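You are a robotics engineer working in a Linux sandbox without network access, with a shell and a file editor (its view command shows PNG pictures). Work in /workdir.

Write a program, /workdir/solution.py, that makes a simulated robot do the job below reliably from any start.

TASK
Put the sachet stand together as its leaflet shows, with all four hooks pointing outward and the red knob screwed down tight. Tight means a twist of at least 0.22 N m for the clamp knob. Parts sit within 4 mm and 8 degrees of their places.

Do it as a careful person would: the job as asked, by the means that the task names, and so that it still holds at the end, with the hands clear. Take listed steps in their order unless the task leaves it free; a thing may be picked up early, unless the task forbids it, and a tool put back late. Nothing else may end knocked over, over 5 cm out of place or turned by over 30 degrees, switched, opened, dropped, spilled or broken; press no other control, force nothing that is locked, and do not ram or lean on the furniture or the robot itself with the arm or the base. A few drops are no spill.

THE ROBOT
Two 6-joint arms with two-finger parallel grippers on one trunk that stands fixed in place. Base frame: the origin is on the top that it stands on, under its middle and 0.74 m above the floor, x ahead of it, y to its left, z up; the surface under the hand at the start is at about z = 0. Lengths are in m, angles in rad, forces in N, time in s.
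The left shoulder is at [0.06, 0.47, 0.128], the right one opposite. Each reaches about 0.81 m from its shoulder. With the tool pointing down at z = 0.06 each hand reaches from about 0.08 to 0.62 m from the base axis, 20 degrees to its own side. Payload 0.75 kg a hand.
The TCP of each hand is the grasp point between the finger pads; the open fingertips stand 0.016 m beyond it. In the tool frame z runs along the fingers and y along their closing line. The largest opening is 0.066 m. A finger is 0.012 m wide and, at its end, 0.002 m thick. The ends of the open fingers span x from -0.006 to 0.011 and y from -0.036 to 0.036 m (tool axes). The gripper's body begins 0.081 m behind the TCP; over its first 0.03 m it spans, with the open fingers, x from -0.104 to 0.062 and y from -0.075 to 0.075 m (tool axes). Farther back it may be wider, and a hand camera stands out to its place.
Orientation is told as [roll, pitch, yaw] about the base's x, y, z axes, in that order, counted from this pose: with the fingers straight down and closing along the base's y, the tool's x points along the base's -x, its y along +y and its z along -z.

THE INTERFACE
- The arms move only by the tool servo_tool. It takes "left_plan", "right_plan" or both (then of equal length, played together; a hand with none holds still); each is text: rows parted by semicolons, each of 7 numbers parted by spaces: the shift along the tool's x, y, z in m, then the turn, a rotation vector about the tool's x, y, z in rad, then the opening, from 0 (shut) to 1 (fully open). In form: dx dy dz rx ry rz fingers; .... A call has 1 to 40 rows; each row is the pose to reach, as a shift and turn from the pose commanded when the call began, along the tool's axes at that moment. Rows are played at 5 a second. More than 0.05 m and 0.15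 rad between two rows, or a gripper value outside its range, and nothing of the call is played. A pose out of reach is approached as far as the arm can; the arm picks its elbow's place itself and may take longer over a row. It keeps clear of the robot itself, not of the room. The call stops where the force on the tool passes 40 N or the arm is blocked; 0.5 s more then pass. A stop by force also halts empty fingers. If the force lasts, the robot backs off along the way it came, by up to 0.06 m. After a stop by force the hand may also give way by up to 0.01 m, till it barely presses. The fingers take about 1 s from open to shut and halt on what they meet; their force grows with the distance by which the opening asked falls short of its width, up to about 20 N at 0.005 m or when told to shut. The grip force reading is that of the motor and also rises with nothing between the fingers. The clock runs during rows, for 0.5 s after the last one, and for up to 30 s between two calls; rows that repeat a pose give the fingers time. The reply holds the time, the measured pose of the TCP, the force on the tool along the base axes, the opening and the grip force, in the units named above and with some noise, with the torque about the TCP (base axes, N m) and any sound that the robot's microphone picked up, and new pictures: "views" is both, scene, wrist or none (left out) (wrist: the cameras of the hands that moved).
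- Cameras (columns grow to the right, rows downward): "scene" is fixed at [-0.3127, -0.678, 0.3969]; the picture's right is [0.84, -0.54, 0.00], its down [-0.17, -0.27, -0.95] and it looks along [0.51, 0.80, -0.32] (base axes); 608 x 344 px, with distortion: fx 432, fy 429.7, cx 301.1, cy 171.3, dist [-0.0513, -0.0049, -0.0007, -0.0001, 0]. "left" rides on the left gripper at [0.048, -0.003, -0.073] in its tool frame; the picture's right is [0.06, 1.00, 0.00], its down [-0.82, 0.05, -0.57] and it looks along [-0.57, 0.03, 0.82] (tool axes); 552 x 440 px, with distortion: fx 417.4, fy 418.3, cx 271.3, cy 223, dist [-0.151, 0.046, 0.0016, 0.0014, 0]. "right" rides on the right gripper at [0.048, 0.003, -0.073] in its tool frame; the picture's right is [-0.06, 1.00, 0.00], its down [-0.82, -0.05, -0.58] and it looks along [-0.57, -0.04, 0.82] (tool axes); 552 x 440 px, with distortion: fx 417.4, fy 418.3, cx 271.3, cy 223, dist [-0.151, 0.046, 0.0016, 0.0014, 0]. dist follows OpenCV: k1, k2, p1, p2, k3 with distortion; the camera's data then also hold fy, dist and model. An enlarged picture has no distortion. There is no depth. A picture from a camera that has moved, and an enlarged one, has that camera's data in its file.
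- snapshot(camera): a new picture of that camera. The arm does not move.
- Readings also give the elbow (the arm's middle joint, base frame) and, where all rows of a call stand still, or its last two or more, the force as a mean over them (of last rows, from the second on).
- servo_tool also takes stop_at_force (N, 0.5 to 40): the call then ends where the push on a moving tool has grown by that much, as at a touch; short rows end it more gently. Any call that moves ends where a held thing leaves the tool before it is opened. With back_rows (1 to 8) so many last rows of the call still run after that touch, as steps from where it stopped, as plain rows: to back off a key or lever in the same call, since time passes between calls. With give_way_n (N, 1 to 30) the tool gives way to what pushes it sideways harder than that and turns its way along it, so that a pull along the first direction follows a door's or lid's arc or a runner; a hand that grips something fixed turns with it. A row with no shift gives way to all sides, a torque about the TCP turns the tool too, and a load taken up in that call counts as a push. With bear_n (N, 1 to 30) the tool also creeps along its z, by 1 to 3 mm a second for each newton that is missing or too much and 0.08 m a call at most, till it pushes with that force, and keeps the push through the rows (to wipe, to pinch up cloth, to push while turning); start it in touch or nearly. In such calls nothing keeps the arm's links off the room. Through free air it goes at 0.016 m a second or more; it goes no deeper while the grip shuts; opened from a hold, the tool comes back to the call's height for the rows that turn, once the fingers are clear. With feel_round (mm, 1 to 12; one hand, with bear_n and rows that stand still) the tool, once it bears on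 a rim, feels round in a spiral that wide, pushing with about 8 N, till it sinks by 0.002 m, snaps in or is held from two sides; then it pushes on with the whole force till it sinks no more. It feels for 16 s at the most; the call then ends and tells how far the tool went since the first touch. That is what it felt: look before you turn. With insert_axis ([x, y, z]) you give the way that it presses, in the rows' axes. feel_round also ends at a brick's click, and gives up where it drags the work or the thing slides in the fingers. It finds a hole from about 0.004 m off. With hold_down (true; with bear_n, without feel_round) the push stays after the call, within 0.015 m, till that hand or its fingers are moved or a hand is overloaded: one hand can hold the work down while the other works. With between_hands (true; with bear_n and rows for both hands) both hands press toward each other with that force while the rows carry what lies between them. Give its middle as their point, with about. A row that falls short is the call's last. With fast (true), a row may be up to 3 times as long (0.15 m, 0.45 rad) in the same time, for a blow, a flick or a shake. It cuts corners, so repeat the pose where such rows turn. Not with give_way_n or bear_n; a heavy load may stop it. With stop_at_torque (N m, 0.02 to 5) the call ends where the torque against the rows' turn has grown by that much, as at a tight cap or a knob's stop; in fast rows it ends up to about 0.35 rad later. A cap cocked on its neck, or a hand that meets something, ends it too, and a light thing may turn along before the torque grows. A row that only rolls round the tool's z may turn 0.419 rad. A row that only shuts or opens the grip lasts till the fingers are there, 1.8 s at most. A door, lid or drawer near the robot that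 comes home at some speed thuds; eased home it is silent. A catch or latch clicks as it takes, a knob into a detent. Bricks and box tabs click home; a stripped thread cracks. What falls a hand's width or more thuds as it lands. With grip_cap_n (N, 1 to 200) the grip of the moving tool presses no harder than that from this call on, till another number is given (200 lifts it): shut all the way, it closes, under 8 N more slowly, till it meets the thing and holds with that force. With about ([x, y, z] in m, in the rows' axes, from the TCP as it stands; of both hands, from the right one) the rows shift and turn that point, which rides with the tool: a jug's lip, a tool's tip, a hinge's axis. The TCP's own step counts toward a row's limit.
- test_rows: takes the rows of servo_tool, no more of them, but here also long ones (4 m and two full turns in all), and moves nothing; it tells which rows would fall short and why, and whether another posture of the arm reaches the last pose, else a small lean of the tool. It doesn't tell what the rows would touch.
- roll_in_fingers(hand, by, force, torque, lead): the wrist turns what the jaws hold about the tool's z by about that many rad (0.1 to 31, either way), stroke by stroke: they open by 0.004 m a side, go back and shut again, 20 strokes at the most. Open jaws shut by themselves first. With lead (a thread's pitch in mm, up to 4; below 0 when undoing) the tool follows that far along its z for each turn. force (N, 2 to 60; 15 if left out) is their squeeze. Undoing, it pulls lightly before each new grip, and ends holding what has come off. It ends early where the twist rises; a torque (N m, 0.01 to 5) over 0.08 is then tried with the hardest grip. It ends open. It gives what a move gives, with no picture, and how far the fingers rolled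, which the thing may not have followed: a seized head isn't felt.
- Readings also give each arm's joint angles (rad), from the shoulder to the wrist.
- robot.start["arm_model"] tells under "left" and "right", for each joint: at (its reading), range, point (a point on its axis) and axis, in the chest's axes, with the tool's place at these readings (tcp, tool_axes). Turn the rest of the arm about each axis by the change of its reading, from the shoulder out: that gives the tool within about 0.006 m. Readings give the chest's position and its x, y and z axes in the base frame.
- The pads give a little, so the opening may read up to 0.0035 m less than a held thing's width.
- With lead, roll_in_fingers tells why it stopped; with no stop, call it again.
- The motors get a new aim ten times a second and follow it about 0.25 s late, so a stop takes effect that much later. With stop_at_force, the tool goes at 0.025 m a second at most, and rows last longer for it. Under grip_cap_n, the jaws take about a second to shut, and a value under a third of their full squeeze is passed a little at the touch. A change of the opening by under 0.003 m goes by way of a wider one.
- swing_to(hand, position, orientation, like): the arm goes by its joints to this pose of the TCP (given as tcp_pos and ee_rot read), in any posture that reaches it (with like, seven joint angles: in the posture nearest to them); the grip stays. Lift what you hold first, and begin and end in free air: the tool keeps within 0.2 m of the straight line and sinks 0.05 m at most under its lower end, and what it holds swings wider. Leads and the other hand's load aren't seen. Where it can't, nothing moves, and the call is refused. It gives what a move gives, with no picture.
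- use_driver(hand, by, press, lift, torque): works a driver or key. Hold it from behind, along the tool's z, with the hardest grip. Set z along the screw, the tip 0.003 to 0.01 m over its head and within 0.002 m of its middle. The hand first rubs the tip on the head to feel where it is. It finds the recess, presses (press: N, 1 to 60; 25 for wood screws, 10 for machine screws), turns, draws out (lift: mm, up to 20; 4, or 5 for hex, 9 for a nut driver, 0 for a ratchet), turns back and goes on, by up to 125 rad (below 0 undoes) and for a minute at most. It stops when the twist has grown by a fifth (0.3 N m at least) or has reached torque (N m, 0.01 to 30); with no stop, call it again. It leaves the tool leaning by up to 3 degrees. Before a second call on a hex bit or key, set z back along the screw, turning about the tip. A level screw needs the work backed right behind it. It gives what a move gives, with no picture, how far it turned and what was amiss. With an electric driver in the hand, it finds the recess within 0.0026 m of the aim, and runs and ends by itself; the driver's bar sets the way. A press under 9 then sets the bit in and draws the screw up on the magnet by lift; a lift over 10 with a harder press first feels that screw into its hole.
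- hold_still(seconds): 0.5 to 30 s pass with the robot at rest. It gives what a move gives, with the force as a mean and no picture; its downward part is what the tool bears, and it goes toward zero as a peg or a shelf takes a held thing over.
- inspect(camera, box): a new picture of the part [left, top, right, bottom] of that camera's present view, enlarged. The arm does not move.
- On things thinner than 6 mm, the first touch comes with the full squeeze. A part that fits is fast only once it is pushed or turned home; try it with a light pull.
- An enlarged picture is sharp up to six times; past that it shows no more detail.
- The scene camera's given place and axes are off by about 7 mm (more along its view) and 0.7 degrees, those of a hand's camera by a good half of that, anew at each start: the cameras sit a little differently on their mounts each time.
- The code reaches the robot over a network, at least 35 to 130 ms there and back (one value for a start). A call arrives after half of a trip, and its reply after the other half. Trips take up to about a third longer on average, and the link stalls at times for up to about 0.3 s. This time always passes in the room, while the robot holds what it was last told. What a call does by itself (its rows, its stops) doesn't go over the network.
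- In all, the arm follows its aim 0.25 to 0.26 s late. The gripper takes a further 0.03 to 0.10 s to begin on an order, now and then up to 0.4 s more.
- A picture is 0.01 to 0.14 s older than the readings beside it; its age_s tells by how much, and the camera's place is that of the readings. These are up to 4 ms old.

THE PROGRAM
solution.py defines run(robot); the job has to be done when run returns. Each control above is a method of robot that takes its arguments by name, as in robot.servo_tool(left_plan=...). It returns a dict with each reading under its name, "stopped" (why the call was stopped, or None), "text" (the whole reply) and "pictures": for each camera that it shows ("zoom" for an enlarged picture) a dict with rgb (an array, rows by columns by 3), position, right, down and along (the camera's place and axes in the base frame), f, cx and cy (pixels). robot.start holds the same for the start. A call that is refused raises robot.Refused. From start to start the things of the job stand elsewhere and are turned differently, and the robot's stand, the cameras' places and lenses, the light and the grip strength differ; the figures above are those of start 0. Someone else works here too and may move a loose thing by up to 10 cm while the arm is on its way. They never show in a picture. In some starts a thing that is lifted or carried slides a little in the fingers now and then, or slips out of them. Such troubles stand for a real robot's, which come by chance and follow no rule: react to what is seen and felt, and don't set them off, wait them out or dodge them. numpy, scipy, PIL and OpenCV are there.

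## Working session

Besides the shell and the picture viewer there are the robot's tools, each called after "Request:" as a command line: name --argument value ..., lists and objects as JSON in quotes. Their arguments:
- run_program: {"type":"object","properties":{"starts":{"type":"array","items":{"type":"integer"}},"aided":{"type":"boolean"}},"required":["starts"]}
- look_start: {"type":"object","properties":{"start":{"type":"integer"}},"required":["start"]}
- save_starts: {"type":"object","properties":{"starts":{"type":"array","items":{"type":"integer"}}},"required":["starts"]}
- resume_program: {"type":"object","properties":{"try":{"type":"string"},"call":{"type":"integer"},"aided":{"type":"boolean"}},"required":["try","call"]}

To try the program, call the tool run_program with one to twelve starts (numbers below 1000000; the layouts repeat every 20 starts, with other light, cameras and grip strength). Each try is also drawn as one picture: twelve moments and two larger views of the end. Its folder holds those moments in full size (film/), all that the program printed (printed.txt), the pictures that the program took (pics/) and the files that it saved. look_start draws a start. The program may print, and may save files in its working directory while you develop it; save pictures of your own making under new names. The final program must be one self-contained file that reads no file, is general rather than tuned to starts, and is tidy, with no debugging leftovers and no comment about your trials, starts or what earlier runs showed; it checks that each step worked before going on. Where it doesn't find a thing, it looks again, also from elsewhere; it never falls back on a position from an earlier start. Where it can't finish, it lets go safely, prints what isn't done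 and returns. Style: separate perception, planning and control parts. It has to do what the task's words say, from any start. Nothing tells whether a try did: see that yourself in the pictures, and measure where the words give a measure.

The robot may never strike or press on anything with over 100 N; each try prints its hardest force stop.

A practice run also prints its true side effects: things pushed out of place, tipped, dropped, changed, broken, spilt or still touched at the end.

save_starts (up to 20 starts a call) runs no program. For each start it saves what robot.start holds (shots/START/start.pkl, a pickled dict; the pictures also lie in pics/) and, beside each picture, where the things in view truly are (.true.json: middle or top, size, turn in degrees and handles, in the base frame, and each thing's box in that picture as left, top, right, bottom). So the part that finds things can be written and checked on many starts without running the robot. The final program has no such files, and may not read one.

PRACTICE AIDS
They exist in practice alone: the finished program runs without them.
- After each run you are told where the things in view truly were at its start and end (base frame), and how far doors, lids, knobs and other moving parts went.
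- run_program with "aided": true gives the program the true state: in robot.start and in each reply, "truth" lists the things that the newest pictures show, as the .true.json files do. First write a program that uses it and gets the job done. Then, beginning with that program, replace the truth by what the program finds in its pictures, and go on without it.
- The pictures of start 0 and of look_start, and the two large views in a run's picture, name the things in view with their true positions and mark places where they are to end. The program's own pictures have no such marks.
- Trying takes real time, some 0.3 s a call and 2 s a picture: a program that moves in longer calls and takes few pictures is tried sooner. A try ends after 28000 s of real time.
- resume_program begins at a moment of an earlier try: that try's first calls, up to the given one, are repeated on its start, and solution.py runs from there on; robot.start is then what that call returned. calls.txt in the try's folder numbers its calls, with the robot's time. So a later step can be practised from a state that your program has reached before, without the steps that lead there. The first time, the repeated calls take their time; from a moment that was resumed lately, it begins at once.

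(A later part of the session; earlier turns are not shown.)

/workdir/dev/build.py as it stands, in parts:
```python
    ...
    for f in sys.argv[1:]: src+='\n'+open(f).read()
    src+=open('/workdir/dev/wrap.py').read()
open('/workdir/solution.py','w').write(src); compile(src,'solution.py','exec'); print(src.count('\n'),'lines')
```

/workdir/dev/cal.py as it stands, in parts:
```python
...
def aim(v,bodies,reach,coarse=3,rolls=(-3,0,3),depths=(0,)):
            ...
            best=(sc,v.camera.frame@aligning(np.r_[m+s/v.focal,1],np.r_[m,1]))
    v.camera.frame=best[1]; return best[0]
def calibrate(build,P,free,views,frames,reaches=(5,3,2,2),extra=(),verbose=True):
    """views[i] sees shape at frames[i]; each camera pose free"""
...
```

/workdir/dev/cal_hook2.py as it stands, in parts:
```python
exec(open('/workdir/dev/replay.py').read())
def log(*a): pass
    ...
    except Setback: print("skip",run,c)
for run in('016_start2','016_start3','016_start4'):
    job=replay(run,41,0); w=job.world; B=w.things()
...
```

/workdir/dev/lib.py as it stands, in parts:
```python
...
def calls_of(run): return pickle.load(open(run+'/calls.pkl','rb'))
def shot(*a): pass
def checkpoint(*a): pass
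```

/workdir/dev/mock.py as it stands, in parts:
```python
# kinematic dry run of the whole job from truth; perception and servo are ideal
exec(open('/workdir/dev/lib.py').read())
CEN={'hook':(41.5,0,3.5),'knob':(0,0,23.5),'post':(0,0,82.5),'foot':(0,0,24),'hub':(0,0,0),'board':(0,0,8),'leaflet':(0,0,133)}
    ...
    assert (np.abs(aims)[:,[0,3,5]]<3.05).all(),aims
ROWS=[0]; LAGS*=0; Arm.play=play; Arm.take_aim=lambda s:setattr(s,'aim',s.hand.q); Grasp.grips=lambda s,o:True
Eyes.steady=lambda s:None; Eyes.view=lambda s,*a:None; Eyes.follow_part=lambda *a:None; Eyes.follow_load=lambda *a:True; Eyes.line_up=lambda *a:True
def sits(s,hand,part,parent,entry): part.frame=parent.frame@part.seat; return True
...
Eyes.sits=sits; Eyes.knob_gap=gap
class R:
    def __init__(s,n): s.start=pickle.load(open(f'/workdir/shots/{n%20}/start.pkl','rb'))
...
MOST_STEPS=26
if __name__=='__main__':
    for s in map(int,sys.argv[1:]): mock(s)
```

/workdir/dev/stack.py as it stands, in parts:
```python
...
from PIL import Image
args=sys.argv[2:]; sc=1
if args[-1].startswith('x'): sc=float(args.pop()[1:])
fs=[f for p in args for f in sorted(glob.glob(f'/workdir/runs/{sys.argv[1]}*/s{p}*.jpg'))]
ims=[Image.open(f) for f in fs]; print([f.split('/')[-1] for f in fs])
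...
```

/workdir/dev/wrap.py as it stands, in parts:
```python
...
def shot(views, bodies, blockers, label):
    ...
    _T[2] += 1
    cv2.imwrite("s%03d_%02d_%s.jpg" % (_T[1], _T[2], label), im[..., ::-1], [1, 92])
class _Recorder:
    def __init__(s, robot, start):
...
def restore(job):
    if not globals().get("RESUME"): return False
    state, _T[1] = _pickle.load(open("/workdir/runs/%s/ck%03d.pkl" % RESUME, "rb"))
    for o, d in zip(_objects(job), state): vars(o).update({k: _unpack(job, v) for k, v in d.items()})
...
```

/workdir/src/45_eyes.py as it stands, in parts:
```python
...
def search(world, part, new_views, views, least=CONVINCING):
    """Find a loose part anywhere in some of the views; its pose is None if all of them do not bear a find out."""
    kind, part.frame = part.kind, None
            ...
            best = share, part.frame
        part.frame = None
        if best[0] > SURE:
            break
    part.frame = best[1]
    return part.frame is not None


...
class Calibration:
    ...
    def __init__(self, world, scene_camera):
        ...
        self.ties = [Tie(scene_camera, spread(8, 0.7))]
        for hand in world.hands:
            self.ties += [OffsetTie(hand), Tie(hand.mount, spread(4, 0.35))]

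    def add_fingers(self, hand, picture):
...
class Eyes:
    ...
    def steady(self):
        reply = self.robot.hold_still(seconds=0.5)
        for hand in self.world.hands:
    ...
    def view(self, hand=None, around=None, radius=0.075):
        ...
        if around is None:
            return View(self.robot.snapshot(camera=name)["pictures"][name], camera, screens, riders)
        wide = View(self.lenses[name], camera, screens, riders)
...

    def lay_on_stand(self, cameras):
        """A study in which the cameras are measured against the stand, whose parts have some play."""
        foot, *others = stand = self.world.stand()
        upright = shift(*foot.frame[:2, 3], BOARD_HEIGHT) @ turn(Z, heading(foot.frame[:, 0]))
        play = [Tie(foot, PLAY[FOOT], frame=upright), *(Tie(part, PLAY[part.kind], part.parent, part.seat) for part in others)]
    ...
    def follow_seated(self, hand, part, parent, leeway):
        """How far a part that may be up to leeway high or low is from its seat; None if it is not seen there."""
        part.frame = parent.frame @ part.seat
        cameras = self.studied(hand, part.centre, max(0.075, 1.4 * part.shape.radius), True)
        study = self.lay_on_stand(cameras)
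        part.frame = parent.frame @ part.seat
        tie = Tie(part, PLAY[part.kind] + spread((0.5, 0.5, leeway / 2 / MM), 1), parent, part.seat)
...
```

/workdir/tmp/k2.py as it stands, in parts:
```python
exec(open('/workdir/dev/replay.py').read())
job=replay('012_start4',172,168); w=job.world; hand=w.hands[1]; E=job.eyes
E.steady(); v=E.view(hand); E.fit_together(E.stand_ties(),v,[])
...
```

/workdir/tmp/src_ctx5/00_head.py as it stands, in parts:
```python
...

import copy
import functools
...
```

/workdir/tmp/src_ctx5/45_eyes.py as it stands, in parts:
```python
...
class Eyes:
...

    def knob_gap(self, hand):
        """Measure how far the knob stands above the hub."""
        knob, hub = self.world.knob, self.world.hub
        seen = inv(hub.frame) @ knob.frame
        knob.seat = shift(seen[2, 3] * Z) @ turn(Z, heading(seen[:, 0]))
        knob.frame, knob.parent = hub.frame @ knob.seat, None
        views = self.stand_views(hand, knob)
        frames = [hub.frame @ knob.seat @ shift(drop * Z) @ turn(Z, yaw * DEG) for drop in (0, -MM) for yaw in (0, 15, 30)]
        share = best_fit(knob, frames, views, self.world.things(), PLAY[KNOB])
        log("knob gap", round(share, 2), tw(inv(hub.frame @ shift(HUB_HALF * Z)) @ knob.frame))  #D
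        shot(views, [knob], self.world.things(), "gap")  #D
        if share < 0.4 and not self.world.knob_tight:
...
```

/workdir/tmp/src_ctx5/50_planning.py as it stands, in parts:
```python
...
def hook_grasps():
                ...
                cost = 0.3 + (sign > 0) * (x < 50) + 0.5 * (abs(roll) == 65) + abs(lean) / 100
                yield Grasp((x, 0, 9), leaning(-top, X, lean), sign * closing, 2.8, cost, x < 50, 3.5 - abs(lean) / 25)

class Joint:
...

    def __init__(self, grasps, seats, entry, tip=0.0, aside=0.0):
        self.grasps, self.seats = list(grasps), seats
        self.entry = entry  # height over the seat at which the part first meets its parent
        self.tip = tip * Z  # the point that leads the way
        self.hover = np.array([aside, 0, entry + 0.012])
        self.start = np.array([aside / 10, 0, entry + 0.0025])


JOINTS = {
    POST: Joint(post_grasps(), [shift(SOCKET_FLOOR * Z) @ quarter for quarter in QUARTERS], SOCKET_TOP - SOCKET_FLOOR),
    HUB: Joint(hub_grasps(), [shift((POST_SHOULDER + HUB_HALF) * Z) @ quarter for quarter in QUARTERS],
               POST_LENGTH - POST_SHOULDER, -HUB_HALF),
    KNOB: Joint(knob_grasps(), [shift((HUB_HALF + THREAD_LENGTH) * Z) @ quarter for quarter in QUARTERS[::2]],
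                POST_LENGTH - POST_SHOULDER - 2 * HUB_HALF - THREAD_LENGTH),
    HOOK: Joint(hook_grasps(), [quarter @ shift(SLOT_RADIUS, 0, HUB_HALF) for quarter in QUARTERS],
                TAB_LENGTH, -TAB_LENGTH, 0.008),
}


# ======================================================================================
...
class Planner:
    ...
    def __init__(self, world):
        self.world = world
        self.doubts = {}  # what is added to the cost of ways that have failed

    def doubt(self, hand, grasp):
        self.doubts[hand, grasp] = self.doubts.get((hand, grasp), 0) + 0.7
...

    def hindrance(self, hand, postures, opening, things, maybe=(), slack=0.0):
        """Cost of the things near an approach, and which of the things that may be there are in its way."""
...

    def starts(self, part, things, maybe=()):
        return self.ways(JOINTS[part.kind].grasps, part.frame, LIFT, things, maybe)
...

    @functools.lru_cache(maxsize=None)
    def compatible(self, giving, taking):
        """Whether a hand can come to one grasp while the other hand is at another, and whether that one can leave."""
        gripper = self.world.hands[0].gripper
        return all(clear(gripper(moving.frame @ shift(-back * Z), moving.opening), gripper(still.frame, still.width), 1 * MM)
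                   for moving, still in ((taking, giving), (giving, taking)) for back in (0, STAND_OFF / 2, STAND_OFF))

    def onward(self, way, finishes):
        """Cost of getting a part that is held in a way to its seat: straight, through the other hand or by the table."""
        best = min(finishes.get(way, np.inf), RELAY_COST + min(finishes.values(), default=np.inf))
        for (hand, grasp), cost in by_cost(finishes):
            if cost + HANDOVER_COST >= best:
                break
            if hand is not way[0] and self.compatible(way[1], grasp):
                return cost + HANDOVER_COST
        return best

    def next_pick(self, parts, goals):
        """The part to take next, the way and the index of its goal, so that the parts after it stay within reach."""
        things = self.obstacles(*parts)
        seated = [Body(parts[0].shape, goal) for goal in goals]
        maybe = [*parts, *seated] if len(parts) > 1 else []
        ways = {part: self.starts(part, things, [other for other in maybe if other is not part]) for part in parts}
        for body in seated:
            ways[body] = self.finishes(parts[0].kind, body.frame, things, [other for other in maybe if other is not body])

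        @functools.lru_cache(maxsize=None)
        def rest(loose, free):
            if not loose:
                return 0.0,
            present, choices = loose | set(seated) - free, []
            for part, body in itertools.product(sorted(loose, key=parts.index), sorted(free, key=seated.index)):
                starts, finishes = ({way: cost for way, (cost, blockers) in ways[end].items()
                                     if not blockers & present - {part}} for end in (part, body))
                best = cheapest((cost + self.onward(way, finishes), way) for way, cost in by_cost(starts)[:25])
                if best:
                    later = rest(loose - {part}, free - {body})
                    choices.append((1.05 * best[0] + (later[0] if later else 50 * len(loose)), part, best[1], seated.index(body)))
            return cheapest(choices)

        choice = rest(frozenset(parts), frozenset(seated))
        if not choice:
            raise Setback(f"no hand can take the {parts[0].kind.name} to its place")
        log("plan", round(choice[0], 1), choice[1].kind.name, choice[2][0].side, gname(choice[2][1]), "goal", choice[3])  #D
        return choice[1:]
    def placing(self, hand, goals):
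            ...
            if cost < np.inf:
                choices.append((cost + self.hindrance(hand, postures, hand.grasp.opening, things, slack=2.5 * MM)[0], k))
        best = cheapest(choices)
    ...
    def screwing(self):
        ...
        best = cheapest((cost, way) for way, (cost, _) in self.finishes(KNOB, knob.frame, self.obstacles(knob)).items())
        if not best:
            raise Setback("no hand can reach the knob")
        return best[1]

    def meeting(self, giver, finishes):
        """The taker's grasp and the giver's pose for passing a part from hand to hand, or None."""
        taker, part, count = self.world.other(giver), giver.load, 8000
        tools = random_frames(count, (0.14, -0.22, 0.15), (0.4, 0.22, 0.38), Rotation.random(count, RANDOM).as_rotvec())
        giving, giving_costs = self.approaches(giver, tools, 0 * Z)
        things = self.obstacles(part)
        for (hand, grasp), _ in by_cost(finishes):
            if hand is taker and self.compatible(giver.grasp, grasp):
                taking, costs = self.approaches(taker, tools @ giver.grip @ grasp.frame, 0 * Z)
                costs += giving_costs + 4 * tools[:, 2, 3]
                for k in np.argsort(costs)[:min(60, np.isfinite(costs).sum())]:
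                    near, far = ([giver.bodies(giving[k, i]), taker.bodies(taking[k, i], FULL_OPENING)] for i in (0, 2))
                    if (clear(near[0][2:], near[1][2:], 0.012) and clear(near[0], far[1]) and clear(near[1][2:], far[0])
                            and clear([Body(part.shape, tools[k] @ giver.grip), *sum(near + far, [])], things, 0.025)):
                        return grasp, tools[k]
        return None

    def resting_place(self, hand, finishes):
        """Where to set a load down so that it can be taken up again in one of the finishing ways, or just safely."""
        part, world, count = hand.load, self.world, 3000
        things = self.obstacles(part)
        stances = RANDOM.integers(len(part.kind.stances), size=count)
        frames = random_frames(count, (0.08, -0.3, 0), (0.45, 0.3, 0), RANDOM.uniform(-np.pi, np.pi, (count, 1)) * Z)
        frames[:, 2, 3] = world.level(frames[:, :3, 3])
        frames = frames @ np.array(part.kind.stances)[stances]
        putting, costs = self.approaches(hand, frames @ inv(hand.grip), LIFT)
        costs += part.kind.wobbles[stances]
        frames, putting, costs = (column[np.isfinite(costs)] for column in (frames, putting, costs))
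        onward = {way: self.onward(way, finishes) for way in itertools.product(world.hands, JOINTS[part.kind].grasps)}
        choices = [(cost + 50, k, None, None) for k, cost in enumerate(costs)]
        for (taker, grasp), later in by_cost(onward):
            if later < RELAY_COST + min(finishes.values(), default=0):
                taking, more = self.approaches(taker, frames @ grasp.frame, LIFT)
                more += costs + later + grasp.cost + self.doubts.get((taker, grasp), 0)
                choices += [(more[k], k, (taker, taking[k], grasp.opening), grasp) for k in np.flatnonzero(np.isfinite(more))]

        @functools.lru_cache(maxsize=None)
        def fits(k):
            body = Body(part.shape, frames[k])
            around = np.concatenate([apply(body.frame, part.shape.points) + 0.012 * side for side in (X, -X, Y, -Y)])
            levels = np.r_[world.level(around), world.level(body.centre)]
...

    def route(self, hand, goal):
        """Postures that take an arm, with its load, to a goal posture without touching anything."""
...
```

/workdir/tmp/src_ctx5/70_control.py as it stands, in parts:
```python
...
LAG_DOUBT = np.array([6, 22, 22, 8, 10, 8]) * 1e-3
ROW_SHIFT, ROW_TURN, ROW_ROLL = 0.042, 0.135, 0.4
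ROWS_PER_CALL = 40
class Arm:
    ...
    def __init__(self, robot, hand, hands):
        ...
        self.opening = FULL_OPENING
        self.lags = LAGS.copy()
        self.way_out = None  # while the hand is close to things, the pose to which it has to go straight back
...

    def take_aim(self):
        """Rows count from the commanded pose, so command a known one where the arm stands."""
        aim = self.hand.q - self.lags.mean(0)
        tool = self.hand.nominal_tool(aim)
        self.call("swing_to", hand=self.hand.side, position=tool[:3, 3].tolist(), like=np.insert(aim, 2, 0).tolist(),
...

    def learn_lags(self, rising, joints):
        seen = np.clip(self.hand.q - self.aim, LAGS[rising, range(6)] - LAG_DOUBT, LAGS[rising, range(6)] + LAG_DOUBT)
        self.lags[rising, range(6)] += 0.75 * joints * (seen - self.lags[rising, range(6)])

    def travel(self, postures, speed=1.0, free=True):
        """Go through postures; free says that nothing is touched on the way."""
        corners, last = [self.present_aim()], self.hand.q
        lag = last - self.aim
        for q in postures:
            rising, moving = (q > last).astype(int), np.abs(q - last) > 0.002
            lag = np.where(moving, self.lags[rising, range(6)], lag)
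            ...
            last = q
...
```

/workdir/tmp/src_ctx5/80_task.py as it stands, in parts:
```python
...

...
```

```bash
cd /workdir && python3 - <<'E'
def sub(f,a,b,n=1):
    s=open(f).read(); assert s.count(a)>=1,(f,a); open(f,'w').write(s.replace(a,b) if n==0 else s.replace(a,b,n))
def cut(f,a,b,new):
    s=open(f).read(); i=s.index(a); j=s.index(b,i) if b else len(s); open(f,'w').write(s[:i]+new+s[j:])
f='src/45_eyes.py'
sub(f,'''    def lay_on_stand(self, cameras):
        """A study in which the cameras are measured against the stand, whose parts have some play."""
        foot, *others = stand = self.world.stand()
''','''    def lay_on_stand(self, cameras, without=None):
        """A study in which the cameras are measured against the stand, whose parts have some play."""
        foot, *others = stand = [part for part in self.world.stand() if part is not without]
''')
sub(f,'''        part.frame = parent.frame @ part.seat
        cameras = self.studied(hand, part.centre, max(0.075, 1.4 * part.shape.radius), True)
        study = self.lay_on_stand(cameras)
        part.frame''','''        cameras = self.studied(hand, apply(parent.frame @ part.seat, part.shape.centre), max(0.075, 1.4 * part.shape.radius), True)
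        study = self.lay_on_stand(cameras, part)
        part.frame''')
sub(f,'''            part.frame = None
            return None
        self.conclude''','''            part.frame = part.parent = None
            return None
        self.conclude''')
f='src/50_planning.py'
sub(f,'Grasp((x, 0, 9), leaning(-top, X, lean), sign * closing, 2.8,','Grasp((x, 0, 8), leaning(-top, X, lean), sign * closing, 4,')
sub(f,'''    def __init__(self, grasps, seats, entry, tip=0.0, aside=0.0):''','''    def __init__(self, grasps, seats, entry, seated, tip=0.0, aside=0.0):''')
sub(f,'''        self.tip = tip * Z ''','''        self.seated = seated * MM  # the most that it may seem to stand above its seat
        self.tip = tip * Z ''')
sub(f,'entry + 0.0025]','entry + 0.0035]')
cut(f,'JOINTS = {','\n\n# ====','''JOINTS = {
    POST: Joint(post_grasps(), [shift(SOCKET_FLOOR * Z) @ quarter for quarter in QUARTERS],
                SOCKET_TOP - SOCKET_FLOOR, 3.5),
    HUB: Joint(hub_grasps(), [shift((POST_SHOULDER + HUB_HALF) * Z) @ quarter for quarter in QUARTERS],
               POST_LENGTH - POST_SHOULDER, 3.5, -HUB_HALF),
    KNOB: Joint(knob_grasps(), [shift((HUB_HALF + THREAD_LENGTH) * Z) @ quarter for quarter in QUARTERS[::2]],
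                POST_LENGTH - POST_SHOULDER - 2 * HUB_HALF - THREAD_LENGTH, 2.0),
    HOOK: Joint(hook_grasps(), [quarter @ shift(SLOT_RADIUS, 0, HUB_HALF) for quarter in QUARTERS],
                TAB_LENGTH, 2.5, -TAB_LENGTH, 0.008),
}
''')
sub(f,'''        self.doubts = {}  # what is added to the cost of ways that have failed
''','''        self.doubts = {}  # what is added to the cost of ways that have failed
        self.daring = 0.0  # by how much the usual room around the hands is cut where nothing else works
''')
cut(f,'    def hindrance(','    def starts(','''    def hindrance(self, hand, postures, grasp, things, maybe=(), slack=0.0):
        """Cost of the things near an approach, and which of the things that may be there are in its way."""
        blockers, slack = set(), slack + self.daring
        for k, q in enumerate(postures):
            bodies = hand.bodies(q, FULL_OPENING if k == 2 else grasp.opening)
            fingers = bodies[:2] + (hand.bodies(q, grasp.width)[:2] if k in (0, 3) else [])
            for group, room in ((fingers, -1.5 * MM - slack), (bodies[2:], -slack)):
                if not clear(group, things, room):
                    return np.inf, blockers
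                blockers.update(touched(group, [thing for thing in maybe if thing not in blockers], room))
        opened, shut = (hand.bodies(postures[0], opening) for opening in (grasp.opening, grasp.width))
        upright = [thing for thing in things if thing not in (TABLE, self.world.board)]
        return 0.6 * (not clear(opened[:2] + shut[:2], upright, MM)) + 0.4 * (not clear(shut[2:], things, 6 * MM)), blockers

    def ways(self, grasps, frame, lift, things, maybe=()):
        """The ways of holding a part at a pose, each with its cost and its blockers."""
        found = {}
        for hand in self.world.hands:
            tools = frame @ np.array([grasp.frame for grasp in grasps])
            for grasp, postures, cost in zip(grasps, *self.approaches(hand, tools, lift)):
                if cost < np.inf:
                    more, blockers = self.hindrance(hand, postures, grasp, things, maybe)
                    if more < np.inf:
                        found[hand, grasp] = cost + more + grasp.cost + self.doubts.get((hand, grasp), 0), blockers
        return found

''')
cut(f,'    def onward(','    def next_pick','''    @functools.lru_cache(maxsize=None)
    def stations(self, hand):
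        """Random poses between the arms that a hand can take, with the postures and the costs of their approaches."""
        count = 12000
        tools = random_frames(count, (0.14, -0.22, 0.15), (0.4, 0.22, 0.38), Rotation.random(count, RANDOM).as_rotvec())
        postures, costs = self.approaches(hand, tools, 0 * Z)
        return [column[np.isfinite(costs)] for column in (tools, postures, costs + 4 * tools[:, 2, 3])]

    def station(self, giver, kind, grip, grasp, things):
        """A pose in which a giver can offer its load to a grasp of the other hand, or None."""
        taker, (tools, giving, costs) = self.world.other(giver), self.stations(giver)
        taking, more = self.approaches(taker, tools @ grip @ grasp.frame, 0 * Z)
        for k in np.argsort(costs + more)[:min(40, np.isfinite(more).sum())]:
            near, far = ([giver.bodies(giving[k, i], 0.02), taker.bodies(taking[k, i], FULL_OPENING)] for i in (0, 2))
            if (clear(near[0][2:], near[1][2:], 0.012) and clear(near[0], far[1]) and clear(near[1][2:], far[0])
                    and clear([Body(kind.shape, tools[k] @ grip), *sum(near + far, [])], things, 0.025)):
                return tools[k]
        return None

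    @functools.lru_cache(maxsize=None)
    def can_pass(self, kind, giver, giving, taking):
        world = self.world
        things = [TABLE, TRUNK, world.leaflet, *world.stand()]
        things += [Body(HOOK.shape, world.hub.frame @ seat) for seat in JOINTS[HOOK].seats if kind is HOOK]
        return self.compatible(giving, taking) and self.station(giver, kind, inv(giving.frame), taking, things) is not None

    def onward(self, kind, way, finishes, limit=np.inf):
        """Cost of getting a part that is held in a way to its seat: straight, through the other hand or by the table."""
        best = min(finishes.get(way, np.inf), RELAY_COST + min(finishes.values(), default=np.inf))
        for (hand, grasp), cost in by_cost(finishes):
            if cost + HANDOVER_COST >= min(best, limit):
                break
            if hand is not way[0] and self.can_pass(kind, *way, grasp):
                return cost + HANDOVER_COST
        return best

    def best_start(self, kind, starts, finishes):
        """The least cost of the whole trip, and the way in which it begins."""
        best = min(((cost + finishes[way], way) for way, cost in starts.items() if way in finishes),
                   key=lambda choice: choice[0], default=(np.inf, None))
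        for way, cost in by_cost(starts)[:25]:
            total = cost + self.onward(kind, way, finishes, best[0] - cost)
            if total < best[0]:
                best = total, way
        return best

''')
sub(f,'''                best = cheapest((cost + self.onward(way, finishes), way) for way, cost in by_cost(starts)[:25])
                if best:
                    later = rest(loose - {part}, free - {body})
                    choices.append((1.05 * best[0] + (later[0] if later else 50 * len(loose)), part, best[1], seated.index(body)))
''','''                cost, way = self.best_start(part.kind, starts, finishes)
                if way:
                    later = rest(loose - {part}, free - {body}) or [50 * len(loose)]
                    choices.append((1.05 * cost + later[0], part, way, seated.index(body)))
''')
sub(f,'''        if not choice:
            raise Setback(f"no hand''','''        if not choice:
            self.daring = min(self.daring + MM, 4 * MM)
            raise Setback(f"no hand''')
sub(f,'self.hindrance(hand, postures, hand.grasp.opening, things, slack=2.5 * MM)','self.hindrance(hand, postures, hand.grasp, things, slack=2.5 * MM)')
sub(f,'''        if not best:
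            raise Setback("no hand can reach''','''        if not best:
            self.daring = min(self.daring + MM, 4 * MM)
            raise Setback("no hand can reach''')
cut(f,'    def meeting(','    def route(','''    def meeting(self, giver, finishes):
        """The taker's grasp and the giver's pose for passing a part from hand to hand, or None."""
        for (hand, grasp), _ in by_cost(finishes):
            if hand is not giver and self.compatible(giver.grasp, grasp):
                tool = self.station(giver, giver.load.kind, giver.grip, grasp, self.obstacles(giver.load))
                if tool is not None:
                    return grasp, tool
        return None

    def resting_place(self, hand, finishes, drop):
        """Where a load is to rest, when let go from drop above, so that it is safe and can best be taken further."""
        part, world, count = hand.load, self.world, 3000
        things, fallback = self.obstacles(part), RELAY_COST + min(finishes.values(), default=0)
        stances = RANDOM.integers(len(part.kind.stances), size=count)
        frames = random_frames(count, (0.08, -0.3, 0), (0.45, 0.3, 0), RANDOM.uniform(-np.pi, np.pi, (count, 1)) * Z)
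        frames[:, 2, 3] = world.level(frames[:, :3, 3])
        frames = frames @ np.array(part.kind.stances)[stances]
        putting, costs = self.approaches(hand, shift(drop * Z) @ frames @ inv(hand.grip), LIFT)
        costs += part.kind.wobbles[stances]
        frames, putting, costs = (column[np.isfinite(costs)] for column in (frames, putting, costs))
        choices = [(cost + 50, k, None, None) for k, cost in enumerate(costs)]
        for way in itertools.product(world.hands, JOINTS[part.kind].grasps) if finishes else ():
            taking, more = self.approaches(way[0], frames @ way[1].frame, LIFT)
            more += costs + finishes.get(way, fallback) + way[1].cost + self.doubts.get(way, 0)
            choices += [(more[k], k, way, taking[k]) for k in np.flatnonzero(np.isfinite(more))]

        @functools.lru_cache(maxsize=None)
        def fits(k):
            body = Body(part.shape, frames[k])
            around = np.concatenate([apply(body.frame, part.shape.points) + 0.012 * side for side in (X, -X, Y, -Y)])
            levels = np.r_[world.level(around), world.level(body.centre)]
            return (np.ptp(levels) == 0 and clear([body], world.things(part, world.board), 0.02)
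                    and clear([body.moved(shift(0.005 * Z))], [world.board])
                    and self.hindrance(hand, putting[k], hand.grasp, things, slack=1.5 * MM)[0] < 0.5)

        for _, k, way, taking in sorted(choices, key=lambda choice: choice[0]):
            if fits(k) and (not way or self.hindrance(way[0], taking, way[1], things)[0] < 0.5
                            and self.onward(part.kind, way, finishes) < fallback):
                return frames[k]
        return None

''')
# ---- control
f='src/70_control.py'
cut(f,'LAGS =','ROW_SHIFT','''# A joint's reading less its aim, for falling and for rising angles: by friction alone, and per m that the tool juts out.
FRICTION_LAGS = np.array([[3, 2.6, 10.5, 2.5, 4, 3], [-3, -8.5, -2.6, -1, -3.4, -4]]) * 1e-3
WEIGHT_LAGS = np.array([[0, 83, 10, 43, 14, 0], [0, 26, 5, 58, 18, 0]]) * 1e-3
LAG_DOUBT = np.array([6, 12, 12, 8, 8, 8]) * 1e-3
''')
sub(f,'self.lags = LAGS.copy()','self.learnt = np.zeros((2, 6))')
sub(f,'''    def take_aim(self):
        """Rows count from the commanded pose, so command a known one where the arm stands."""
        aim = self.hand.q - self.lags.mean(0)
''','''    def lags(self, q, rising):
        levers = -self.hand.jacobian(q, self.hand.tool_at(q)[:3, 3])[2]
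        return (FRICTION_LAGS + WEIGHT_LAGS * levers + self.learnt)[rising, range(6)]

    def learn_lags(self, rising, joints):
        learnt = self.learnt[rising, range(6)]
        seen = np.clip(learnt + self.hand.q - self.aim - self.lags(self.hand.q, rising), -LAG_DOUBT, LAG_DOUBT)
        self.learnt[rising, range(6)] += 0.7 * joints * (seen - learnt)

    def take_aim(self):
        """Rows count from the commanded pose, so command a known one where the arm stands."""
        aim = self.hand.q - (self.lags(self.hand.q, 0) + self.lags(self.hand.q, 1)) / 2
''')
cut(f,'''    def learn_lags(self, rising, joints):
        seen = np.clip(self.hand.q''','    def travel','')
sub(f,'''        lag = last - self.aim
        for q in postures:
            rising, moving = (q > last).astype(int), np.abs(q - last) > 0.002
            lag = np.where(moving, self.lags[rising, range(6)], lag)
''','''        lag = last - self.aim
        self.learnt *= np.exp(-np.abs(postures[-1] - last)[:5].max())
        for q in postures:
            rising, moving = (q > last).astype(int), np.abs(q - last) > 0.002
            lag = np.where(moving, self.lags(q, rising), lag)
''')
sub(f,'self.hand.q + step - self.lags[rising, range(6)]','self.hand.q + step - self.lags(self.hand.q, rising)')
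sub(f,'''            error = self.error(tool, point)
''','''            error = self.error(tool, point)
            if np.linalg.norm(error[:3]) > 0.03 or np.linalg.norm(error[3:]) > 30 * DEG:
                raise Setback(f"the {self.hand.side} hand is far from where it should be")
''')
# ---- task
f='src/80_task.py'
sub(f,'''        self.arms[hand].leave()
        self.arms[hand].travel(''','''        self.arms[hand].leave()
        hand.correct(IDENTITY)
        self.arms[hand].travel(''')
cut(f,'    def find(self','    def take(','''    def spot(self, part, new_views, views):
        """Search the new views for a loose part, and check a doubtful find in enlarged pictures."""
        if CONVINCING - 0.15 < search(self.world, part, new_views, views, CONVINCING - 0.15) < SURE:
            close = self.eyes.close_views(part.centre, 1.3 * part.shape.radius + 0.02, (None, *self.world.hands))
            search(self.world, part, close, close, CONVINCING + 0.05)
        return part.frame is not None

    def find(self, part):
        """Look for a loose part from where the hands rest, then from all around."""
        self.park_both()
        views = self.eyes.wide_views()
        if not self.spot(part, views, views):
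            for _, view in self.tour():
                views.append(view)
                if self.spot(part, [view], views):
                    break
            else:
                search(self.world, part, views, views)
        shot(views, [part], self.world.things(), "find")  #D
        self.park_both()

''')
sub(f,'''    def tour(self):''','''    def park_both(self):
        for hand in self.world.hands:
            self.park(hand)

    def tour(self):''')
sub(f,'def take(self, hand, part, grasp):','def take(self, hand, part, grasp, sigma=ON_TABLE):')
sub(f,'''            self.eyes.steady()
            self.eyes.follow_part(part, self.eyes.view(hand))
''','''            self.eyes.follow_part(part, hand, sigma)
''')
cut(f,'    def check_load(','    def pick(','')
sub(f,'self.check_load(','self.eyes.follow_load(',0)
sub(f,'self.take(taker, part, grasp)','self.take(taker, part, grasp, IN_OTHER_HAND)')
cut(f,'    def set_down(','\n\n# =====','''    def set_down(self, hand, finishes):
        """Lay a load down, from as low as its hold allows, where it can best be taken up again."""
        arm, part = self.arms[hand], hand.load
        self.park(self.world.other(hand))
        for drop in (0, 6 * MM, 15 * MM, 30 * MM):
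            frame = self.planner.resting_place(hand, finishes, drop)
            if frame is not None:
                break
        else:
            raise Setback(f"there is no place to put the {part.kind.name} down")
        self.move(hand, shift(LIFT + drop * Z) @ frame @ inv(hand.grip))
        with contextlib.suppress(Setback):
            self.eyes.follow_load(hand)
        arm.way_out, tool = hand.tool, shift(drop * Z) @ frame @ inv(hand.grip)
        arm.glide(shift(8 * MM * Z) @ tool, 0.25)
        arm.settle(shift(8 * MM * Z) @ tool, within=(2, 1.5), tries=2)
        arm.glide(shift(-2 * MM * Z) @ tool, 0.1, free=False)
        self.let_go(hand)
        part.frame = self.world.rested(part.kind, part.frame)
''')
sub(f,'''        if not self.handling.eyes.line_up(self.hand, apply(self.part.frame, self.joint.tip)):
            raise Setback(f"the {self.part.kind.name} is not seen in the hand")
''','''        self.handling.eyes.follow_load(self.hand, self.joint.tip)
''')
sub(f,'''self.joint.start - 9 * MM * Z''','''self.joint.start - 10 * MM * Z''')
sub(f,'''            if height < SEATED or height > self.joint.entry - 3 * MM:
                break
        return height < SEATED''','''            if height < 0.7 * self.joint.seated or height > self.joint.entry - 3 * MM:
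                break
        return height < self.joint.seated''')
cut(f,'    def confirm(','    def deliver','''    def confirm(self, hand, part, parent):
        """Count a part as built in if it is seen in its seat, and as loose if not."""
        joint = JOINTS[part.kind]
        miss = self.eyes.follow_seated(hand, part, parent, joint.entry)
        sits = miss is not None and miss[2] < joint.seated and np.hypot(*miss[:2]) < 2.5 * MM and np.hypot(*miss[3:5]) < 7 * DEG
        part.parent = parent if sits else None
        return sits

''')
sub(f,'self.set_down(hand, self.planner.resting_place(hand, finishes))','self.set_down(hand, finishes)')
sub(f,'''    def turn_home(''','''    def knob_gap(self, hand):
        """Measure how far the knob stands above the hub."""
        knob, hub = self.world.knob, self.world.hub
        if self.eyes.follow_seated(hand, knob, hub, 4 * MM) is None:
            raise Setback("the knob is not seen on the stud")
        seen = inv(hub.frame) @ knob.frame
        knob.seat = shift(seen[2, 3] * Z) @ turn(Z, heading(seen[:, 0]))
        log("knob gap", round((seen[2, 3] - HUB_HALF) * 1e3, 1))  #D
        return seen[2, 3] - HUB_HALF

    def turn_home(''')
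sub(f,'self.eyes.knob_gap(hand)','self.knob_gap(hand)',0)
sub(f,'''                    for hand in world.hands:
                        self.park(hand)
''','''                    self.park_both()
''')
cut(f,'''            if hand.load:
                self.eyes.steady()
                if not hand.grasp''','    def assemble','''            if hand.load:
                try:
                    self.eyes.follow_load(hand)
                except Setback:
                    part = hand.load
                    if hand.grasp.grips(hand.opening):
                        self.set_down(hand, {})
                    hand.load = part.frame = None

    def review(self):
        """Look at the finished stand from where the hands rest; a hook that has left its slot counts as loose again."""
        self.park_both()
        for hook in self.world.hooks:
            any(self.confirm(hand, hook, self.world.hub) for hand in self.world.hands)

''')
sub(f,'self.put_aside(hand)','self.set_down(hand, {})')
sub(f,'''MOST_STEPS = 70


''','')
sub(f,'''STROKE = 5.5''','''MOST_STEPS = 70
STROKE = 5.5''')
sub('src/00_head.py','import copy','import contextlib\nimport copy')
f='src/45_eyes.py'
sub(f,'''its pose is None if all of them do not bear a find out."""''','''returns how well all of them bear the find out.

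    The part's pose is None if that is less than least.
    """''')
sub(f,'''    return part.frame is not None
''','''    return best[0]
''')
# ---- dev tools
f='dev/mock.py'
sub(f,'LAGS*=0;','FRICTION_LAGS*=0; WEIGHT_LAGS*=0;')
cut(f,'Eyes.steady=','class R:','''Eyes.steady=lambda s:None; Eyes.follow_part=lambda *a:None; Eyes.follow_load=lambda *a:None
def seated(s,hand,part,parent,lee):
    if part.kind is KNOB and part.parent: part.seat=shift(HUB_HALF*Z)
    part.frame=parent.frame@part.seat; return np.zeros(6)
Eyes.follow_seated=seated
''')
E
cat > dev/replay.py <<'E'
# offline replay of recorded calls from a checkpoint:  job=replay('012_start4',167,call); then call perception code
exec(open('/workdir/dev/lib.py').read())
_w=open('/workdir/dev/wrap.py').read()
exec(_w[_w.index('_SKIP ='):_w.index('def checkpoint')]); _T=[0,0,0]
exec(_w[_w.index('def shot'):_w.index('class _Recorder')].replace('"s%03d_%02d_%s.jpg"','"/workdir/tmp/shots/s%03d_%02d_%s.jpg"'))
os.makedirs('/workdir/tmp/shots',exist_ok=True)
_cache={}
class Replay:
    class Refused(Exception): pass
    def __init__(s,run):
        d=glob.glob('/workdir/runs/'+run+'*')[0]
        if d not in _cache: _cache.clear(); _cache[d]=calls_of(d)
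        s.C=_cache[d]; s.start=fat(s.C[0][2]); s.k=0
        s.first=sum(1 for l in open(d+'/calls.txt') if l.strip()[:1].isdigit())-(len(s.C)-1)
    def goto(s,call):
        "to just before the last hold_still at or before this call"
        s.k=call-s.first; _T[1]=call
        while s.C[s.k][0]!='hold_still': s.k-=1
        s.k-=1
    def hold_still(s,**kw):
        s.k+=1
        while s.C[s.k][0]!='hold_still': s.k+=1
        return s.C[s.k][2]
    def picture(s,name,camera):
        k=s.k+1
        while k<len(s.C) and s.C[k][0] in('snapshot','inspect'):
            if s.C[k][0]==name and s.C[k][1]['camera']==camera: return fat(s.C[k][2])
            k+=1
        raise KeyError
    def snapshot(s,camera): return s.picture('snapshot',camera)
    def inspect(s,camera,box): return s.picture('inspect',camera)
_view=Eyes.view
def _safe(s,*a):
    try: return _view(s,*a)
    except KeyError: return None
Eyes.view=_safe
def replay(run,ck,call=None):
    R=Replay(run); job=Job(R)
    state,n=pickle.load(open(glob.glob('/workdir/runs/'+run+'*')[0]+'/ck%03d.pkl'%ck,'rb'))
    for o,d in zip(_objects(job),state): vars(o).update({k:_unpack(job,v) for k,v in d.items()})
    R.goto(ck if call is None else call); job.R=R
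    return job
E
cat > tmp/t1.py <<'E'
exec(open('/workdir/dev/replay.py').read())
def seat(run,ck,call,side,name,k=None,home=None):
    job=replay(run,ck,call); w=job.world; hand=w.hands[side=='R']
    h=replay(run,41).world.foot.frame; m=h@inv(w.foot.frame)
    for p in w.stand(): p.frame=m@p.frame
    part=getattr(w,name) if k is None else w.hooks[k]; parent={'post':w.foot,'hub':w.post,'knob':w.hub,'hook':w.hub}[name]
    for x in w.hands: x.load=None
    job.R.goto(call); t=time.time(); print('==',run,call,name)
    try: job.eyes.follow_seated(hand,part,parent,JOINTS[part.kind].entry)
    except Setback as e: print('SETBACK',e)
    print('   t %.1f'%(time.time()-t))
if __name__=='__main__':
    seat('016_start2',128,128,'L','hub'); seat('016_start2',170,170,'L','hub'); seat('016_start2',305,341,'L','knob')
    seat('016_start4',86,86,'L','post'); seat('016_start4',217,217,'L','hub')
E
grep -h "plan" runs/016_start2/log.txt runs/016_start4/log.txt | cut -c1-60 | head -16
```

```text
[ 41  91.1] plan 0.5 post left [0,0,108|0.0,0.0,-1.0|x+0.0] 
[ 86 173.5] plan 0.3 hub left [0,30,-4|0.0,0.0,-1.0|x+0.0] g
[128 230.2] plan 0.2 hub right [-30,0,-4|0.0,0.0,-1.0|x-1.0]
[170 288.4] plan 0.2 hub right [-30,0,-4|0.0,0.0,-1.0|x-1.0]
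[208 337.5] plan 0.2 hub right [-30,0,-4|0.0,0.0,-1.0|x-1.0]
[248 385.6] plan 0.2 hub right [-30,0,-4|0.0,0.0,-1.0|x-1.0]
[287 434.5] plan 0.8 knob left [-3,-1,30|0.0,0.0,-1.0|x-0.9]
[ 41  88.2] plan 0.7 post left [2,0,109|0.3,-0.0,-0.9|x+0.9]
[ 86 183.8] plan 0.4 post right [0,0,108|0.0,0.0,-1.0|x+1.0]
[131 245.7] plan 0.6 hub left [0,-29,-3|0.0,0.3,-1.0|x+0.0] 
[167 302.0] plan 0.6 hub left [0,30,-4|0.0,0.0,-1.0|x+0.0] g
[217 368.6] plan 0.2 hub right [0,-30,-4|0.0,0.0,-1.0|x-0.0]
[258 424.1] plan 0.2 hub right [0,-30,-4|0.0,0.0,-1.0|x-0.0]
[297 472.1] plan 0.2 hub right [0,-30,-4|0.0,0.0,-1.0|x-0.0]
[336 519.5] plan 0.2 hub right [0,-30,-4|0.0,0.0,-1.0|x-0.0]
```

```bash
cd /workdir && cat > tmp/t1.py <<'E'
exec(open('/workdir/dev/replay.py').read())
def prep(run,ck,call):
    job=replay(run,ck,call); w=job.world
    h=replay(run,41).world.foot.frame; m=h@inv(w.foot.frame)
    for p in w.stand(): p.frame=m@p.frame
    job.R.goto(call); R=job.R
    return job,w,w.hands[R.C[R.k+2][1]['camera']=='right']
def seat(run,ck,call,name,k=None):
    job,w,hand=prep(run,ck,call)
    part=getattr(w,name) if k is None else w.hooks[k]; parent={'post':w.foot,'hub':w.post,'knob':w.hub,'hook':w.hub}[name]
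    for x in w.hands: x.load=None
    t=time.time(); print('==',run,call,name,hand.side)
    try: job.eyes.follow_seated(hand,part,parent,JOINTS[part.kind].entry)
    except Setback as e: print('SETBACK',e)
    print('   t %.1f'%(time.time()-t))
if __name__=='__main__':
    seat('016_start2',128,128,'hub'); seat('016_start2',170,170,'hub'); seat('016_start2',341,341,'knob')
    seat('016_start4',86,86,'post'); seat('016_start4',217,217,'hub')
E
python3 tmp/t1.py 2>&1 | sed 's/array//g' | cut -c1-200
```

```text
== 016_start2 128 hub left
   study post 2 [0.85]
   study post 2 [0.92]
   study post 2 [0.88]
   study hub 2 [0.94, 0.87, 0.95]
   fix left [-0.9  1.5 -1.8  0.2  0.1 -0.1] [([ 0.1, -0.4, -1.4,  0.1, -0. , -0.1]), ([ 0.2, -0.2,  0.6, -0. , -0.1, -0. ])]
seat hub [-0.   0.3  0.4 -0.1  0.2 -0.2]
   t 2.4
== 016_start2 170 hub right
   study post 2 [0.87]
   study post 2 [0.82]
   study post 2 [0.88]
   study hub 2 [0.95, 0.94, 0.95]
   fix right [-1.3 -0.2 -0.9 -0.1 -0.1 -0. ] [([-0.2, -0. , -1.6,  0.1, -0. , -0.1]), ([ 0.6, -0.4, -0.2,  0. ,  0. , -0.1])]
seat hub [-0.4  0.3  0.6 -0.  -0.1  0.6]
   t 2.5
== 016_start2 341 knob left
   study hub 3 [0.81]
   study hub 2 [0.8]
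   study hub 2 [0.75]
   study knob 2 [0.85, 0.76, 0.71]
   fix left [ 1.4 -1.1 -1.2 -0.4 -0.1 -0.1] [([-0.1, -0.2, -1. ,  0.1, -0. , -0. ]), ([ 0.3, -0.2,  0.5,  0. , -0. ,  0. ])]
seat knob [-0.2 -0.2 -1.1 -0.  -0.  15. ]
   t 3.3
== 016_start4 86 post left
   study foot 2 [0.82]
   study foot 2 [0.9]
   study foot 2 [0.91]
   study post 2 [0.79, 0.77, 0.74]
   fix left [ 0.7 -1.7 -1.1 -0.3  0.1 -0. ] [([-0.3, -0.3,  0.2,  0.1, -0. , -0.1]), ([ 0.6, -0.9,  0.4, -0.1, -0. , -0.2])]
seat post [-0.3  0.4  0.1 -0.1  0.3 -0.4]
   t 2.0
== 016_start4 217 hub left
   study post 2 [0.82]
   study post 2 [0.86]
   study post 2 [0.87]
   study hub 2 [0.93, 0.91, 0.95]
   fix left [-0.7  1.6 -1.6  0.1 -0.2 -0.3] [([-0.1, -0.1, -0.7,  0.1, -0.1,  0. ]), ([ 0.2, -0.6, -0.2,  0. , -0. , -0. ])]
seat hub [-0.3  0.5  1.2 -0.1  0.1  0.6]
   t 2.5
```

```bash
cd /workdir && cat > tmp/t2.py <<'E'
exec(open('/workdir/tmp/t1.py').read().split('if __name__')[0])
def load(run,ck,call,tip):
    job,w,hand=prep(run,ck,call)
    t=time.time(); print('==',run,call,hand.side,hand.load and gname(hand.grasp))
    if not hand.load: return
    try:
        job.eyes.follow_load(hand,JOINTS[hand.load.kind].tip if tip else None)
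        if tip:
            p=hand.load; s=min(JOINTS[HOOK].seats,key=lambda s:distance(w.hub.frame@s,p.frame)); print('   miss',tw(inv(w.hub.frame@s)@p.frame))
    except Setback as e: print('SETBACK',e)
    print('   t %.1f'%(time.time()-t))
if __name__=='__main__':
    WIRE_WEIGHT=float(sys.argv[1])
    for a in [('016_start1',353,360,1),('016_start1',353,374,1),('016_start1',397,397,0),('016_start1',435,435,0),('016_start3',345,352,1),('016_start3',345,367,1),('016_start3',392,392,0),('016_start3',309,309,0),('016_start1',300,300,0),('016_start1',340,340,0)]: load(*a)
E
python3 tmp/t2.py 0.3 2>&1 | sed 's/array//g' | grep -v "fix\|study knob"| cut -c1-200; sed -n '/^\[380/,/^\[397/p' runs/016_start1/log.txt | cut -c1-130 | tail -12
```

```text
== 016_start1 360 right [22,-3,8|0.0,-0.9,-0.4|x-1.0]
   study hook 8 [0.57, 0.77, 0.62]
load hook [ 0.2 -0.3  0.6  1.4  2.2  0.8]
   miss [ 4.7  1.8 23.6 -1.1  0.6 -2.8]
   t 6.7
== 016_start1 374 right [22,-3,8|0.0,-0.9,-0.4|x-1.0]
   study hook 7 [0.59, 0.51, 0.74]
load hook [ 0.3 -0.3  0.3  1.2  2.4  0.4]
   miss [ 0.9  0.   0.1  0.1  0.6 -2. ]
   t 6.5
== 016_start1 397 right [21,-1,9|-0.6,-0.8,-0.0|x+0.8]
   study hook 12 [0.59]
load hook [ 1.3  0.6  1.3 -0.7 -1.7 -0.2]
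   t 1.2
== 016_start1 435 right [21,-3,9|-0.3,-0.9,-0.0|x+0.9]
   study hook 12 [0.44]
   study hook 40 [0.46]
SETBACK the hook is not seen in the hand
   t 4.2
== 016_start3 352 right [21,-1,9|-0.6,-0.8,-0.0|x+0.8]
   study hook 2 [0.7, 0.66, 0.72]
load hook [-0.3  1.   0.5 -0.6 -1.3 -0.5]
   miss [ 4.7  1.7 29.2 -0.   0.2 -0.9]
   t 4.9
== 016_start3 367 right [21,-1,9|-0.6,-0.8,-0.0|x+0.8]
   study hook 2 [0.77, 0.45, 0.56]
load hook [-0.5 -0.1  0.1 -1.  -1.2 -0.3]
   miss [ 1.2 -0.3  0.5 -1.2  0.7  0. ]
   t 6.9
== 016_start3 392 right [62,-3,9|0.0,-1.0,-0.0|x-1.0]
   study hook 12 [0.32]
   study hook 40 [0.58]
load hook [  0.3   0.3   5.3  -1.9 -19.6  -2.4]
   t 4.4
== 016_start3 309 right [21,-1,9|-0.6,-0.8,-0.0|x+0.8]
   study hook 2 [0.61]
load hook [ 0.5  0.8  0.9 -0.7 -1.8 -0.1]
   t 0.4
== 016_start1 300 right None
== 016_start1 340 right None
[380 720.5]    side view 0.81 [ 1.  -2.4  2.  -0.3 -0.2 -0.3]
[380 720.5]    side view 0.78 [-0.7  0.1 -1.2  0.  -0.   0.3]
[380 720.5] together {'foot': 0.96, 'post': 0.94, 'hub': 0.95, 'knob': 0.78}
[380 720.5] sits hook 0.58 [ 0.4  0.2  0.   1.  -0.1  1.6]
[380 720.5] CHECKPOINT step
[380 720.5] plan 4.0 hook right [21,-1,9|-0.6,-0.8,-0.0|x+0.8] goal 1
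[384 736.4] follow hook 0.61 [-1.  -0.3 -0.3  1.3  0.8  0.8]
[389 745.4]    settled right [-0.9 -1.6 -3.4 -5.5  2.2 -5. ]
[391 746.5] follow hook 0.68 [-1.  -0.9 -0.2  0.8 -1.4  2.2]
[393 750.3]    settled right [ 0.2 -0.7  0.3 -2.5 -0.2  1.2]
[394 751.5] closed right 2.7 2.8
[397 754.5] load hook 0.35 [ 0.   0.1  0.   0.2 -0.2  0.1]
```

```bash
cd /workdir && cat > dev/ts.py <<'E'
#!/usr/bin/env python3
"""ts.py pattern... [xScale]: like stack.py for tmp/shots"""
import sys
s=open('/workdir/dev/stack.py').read().replace("/workdir/runs/{sys.argv[1]}*/s","/workdir/tmp/shots/s").replace('sys.argv[2:]','sys.argv[1:]')
exec(s)
E
python3 dev/ts.py 374 397 435 392 x0.9
```

```text
['s374_02_load.jpg', 's397_03_load.jpg', 's435_04_unseen.jpg', 's392_07_load.jpg']
```

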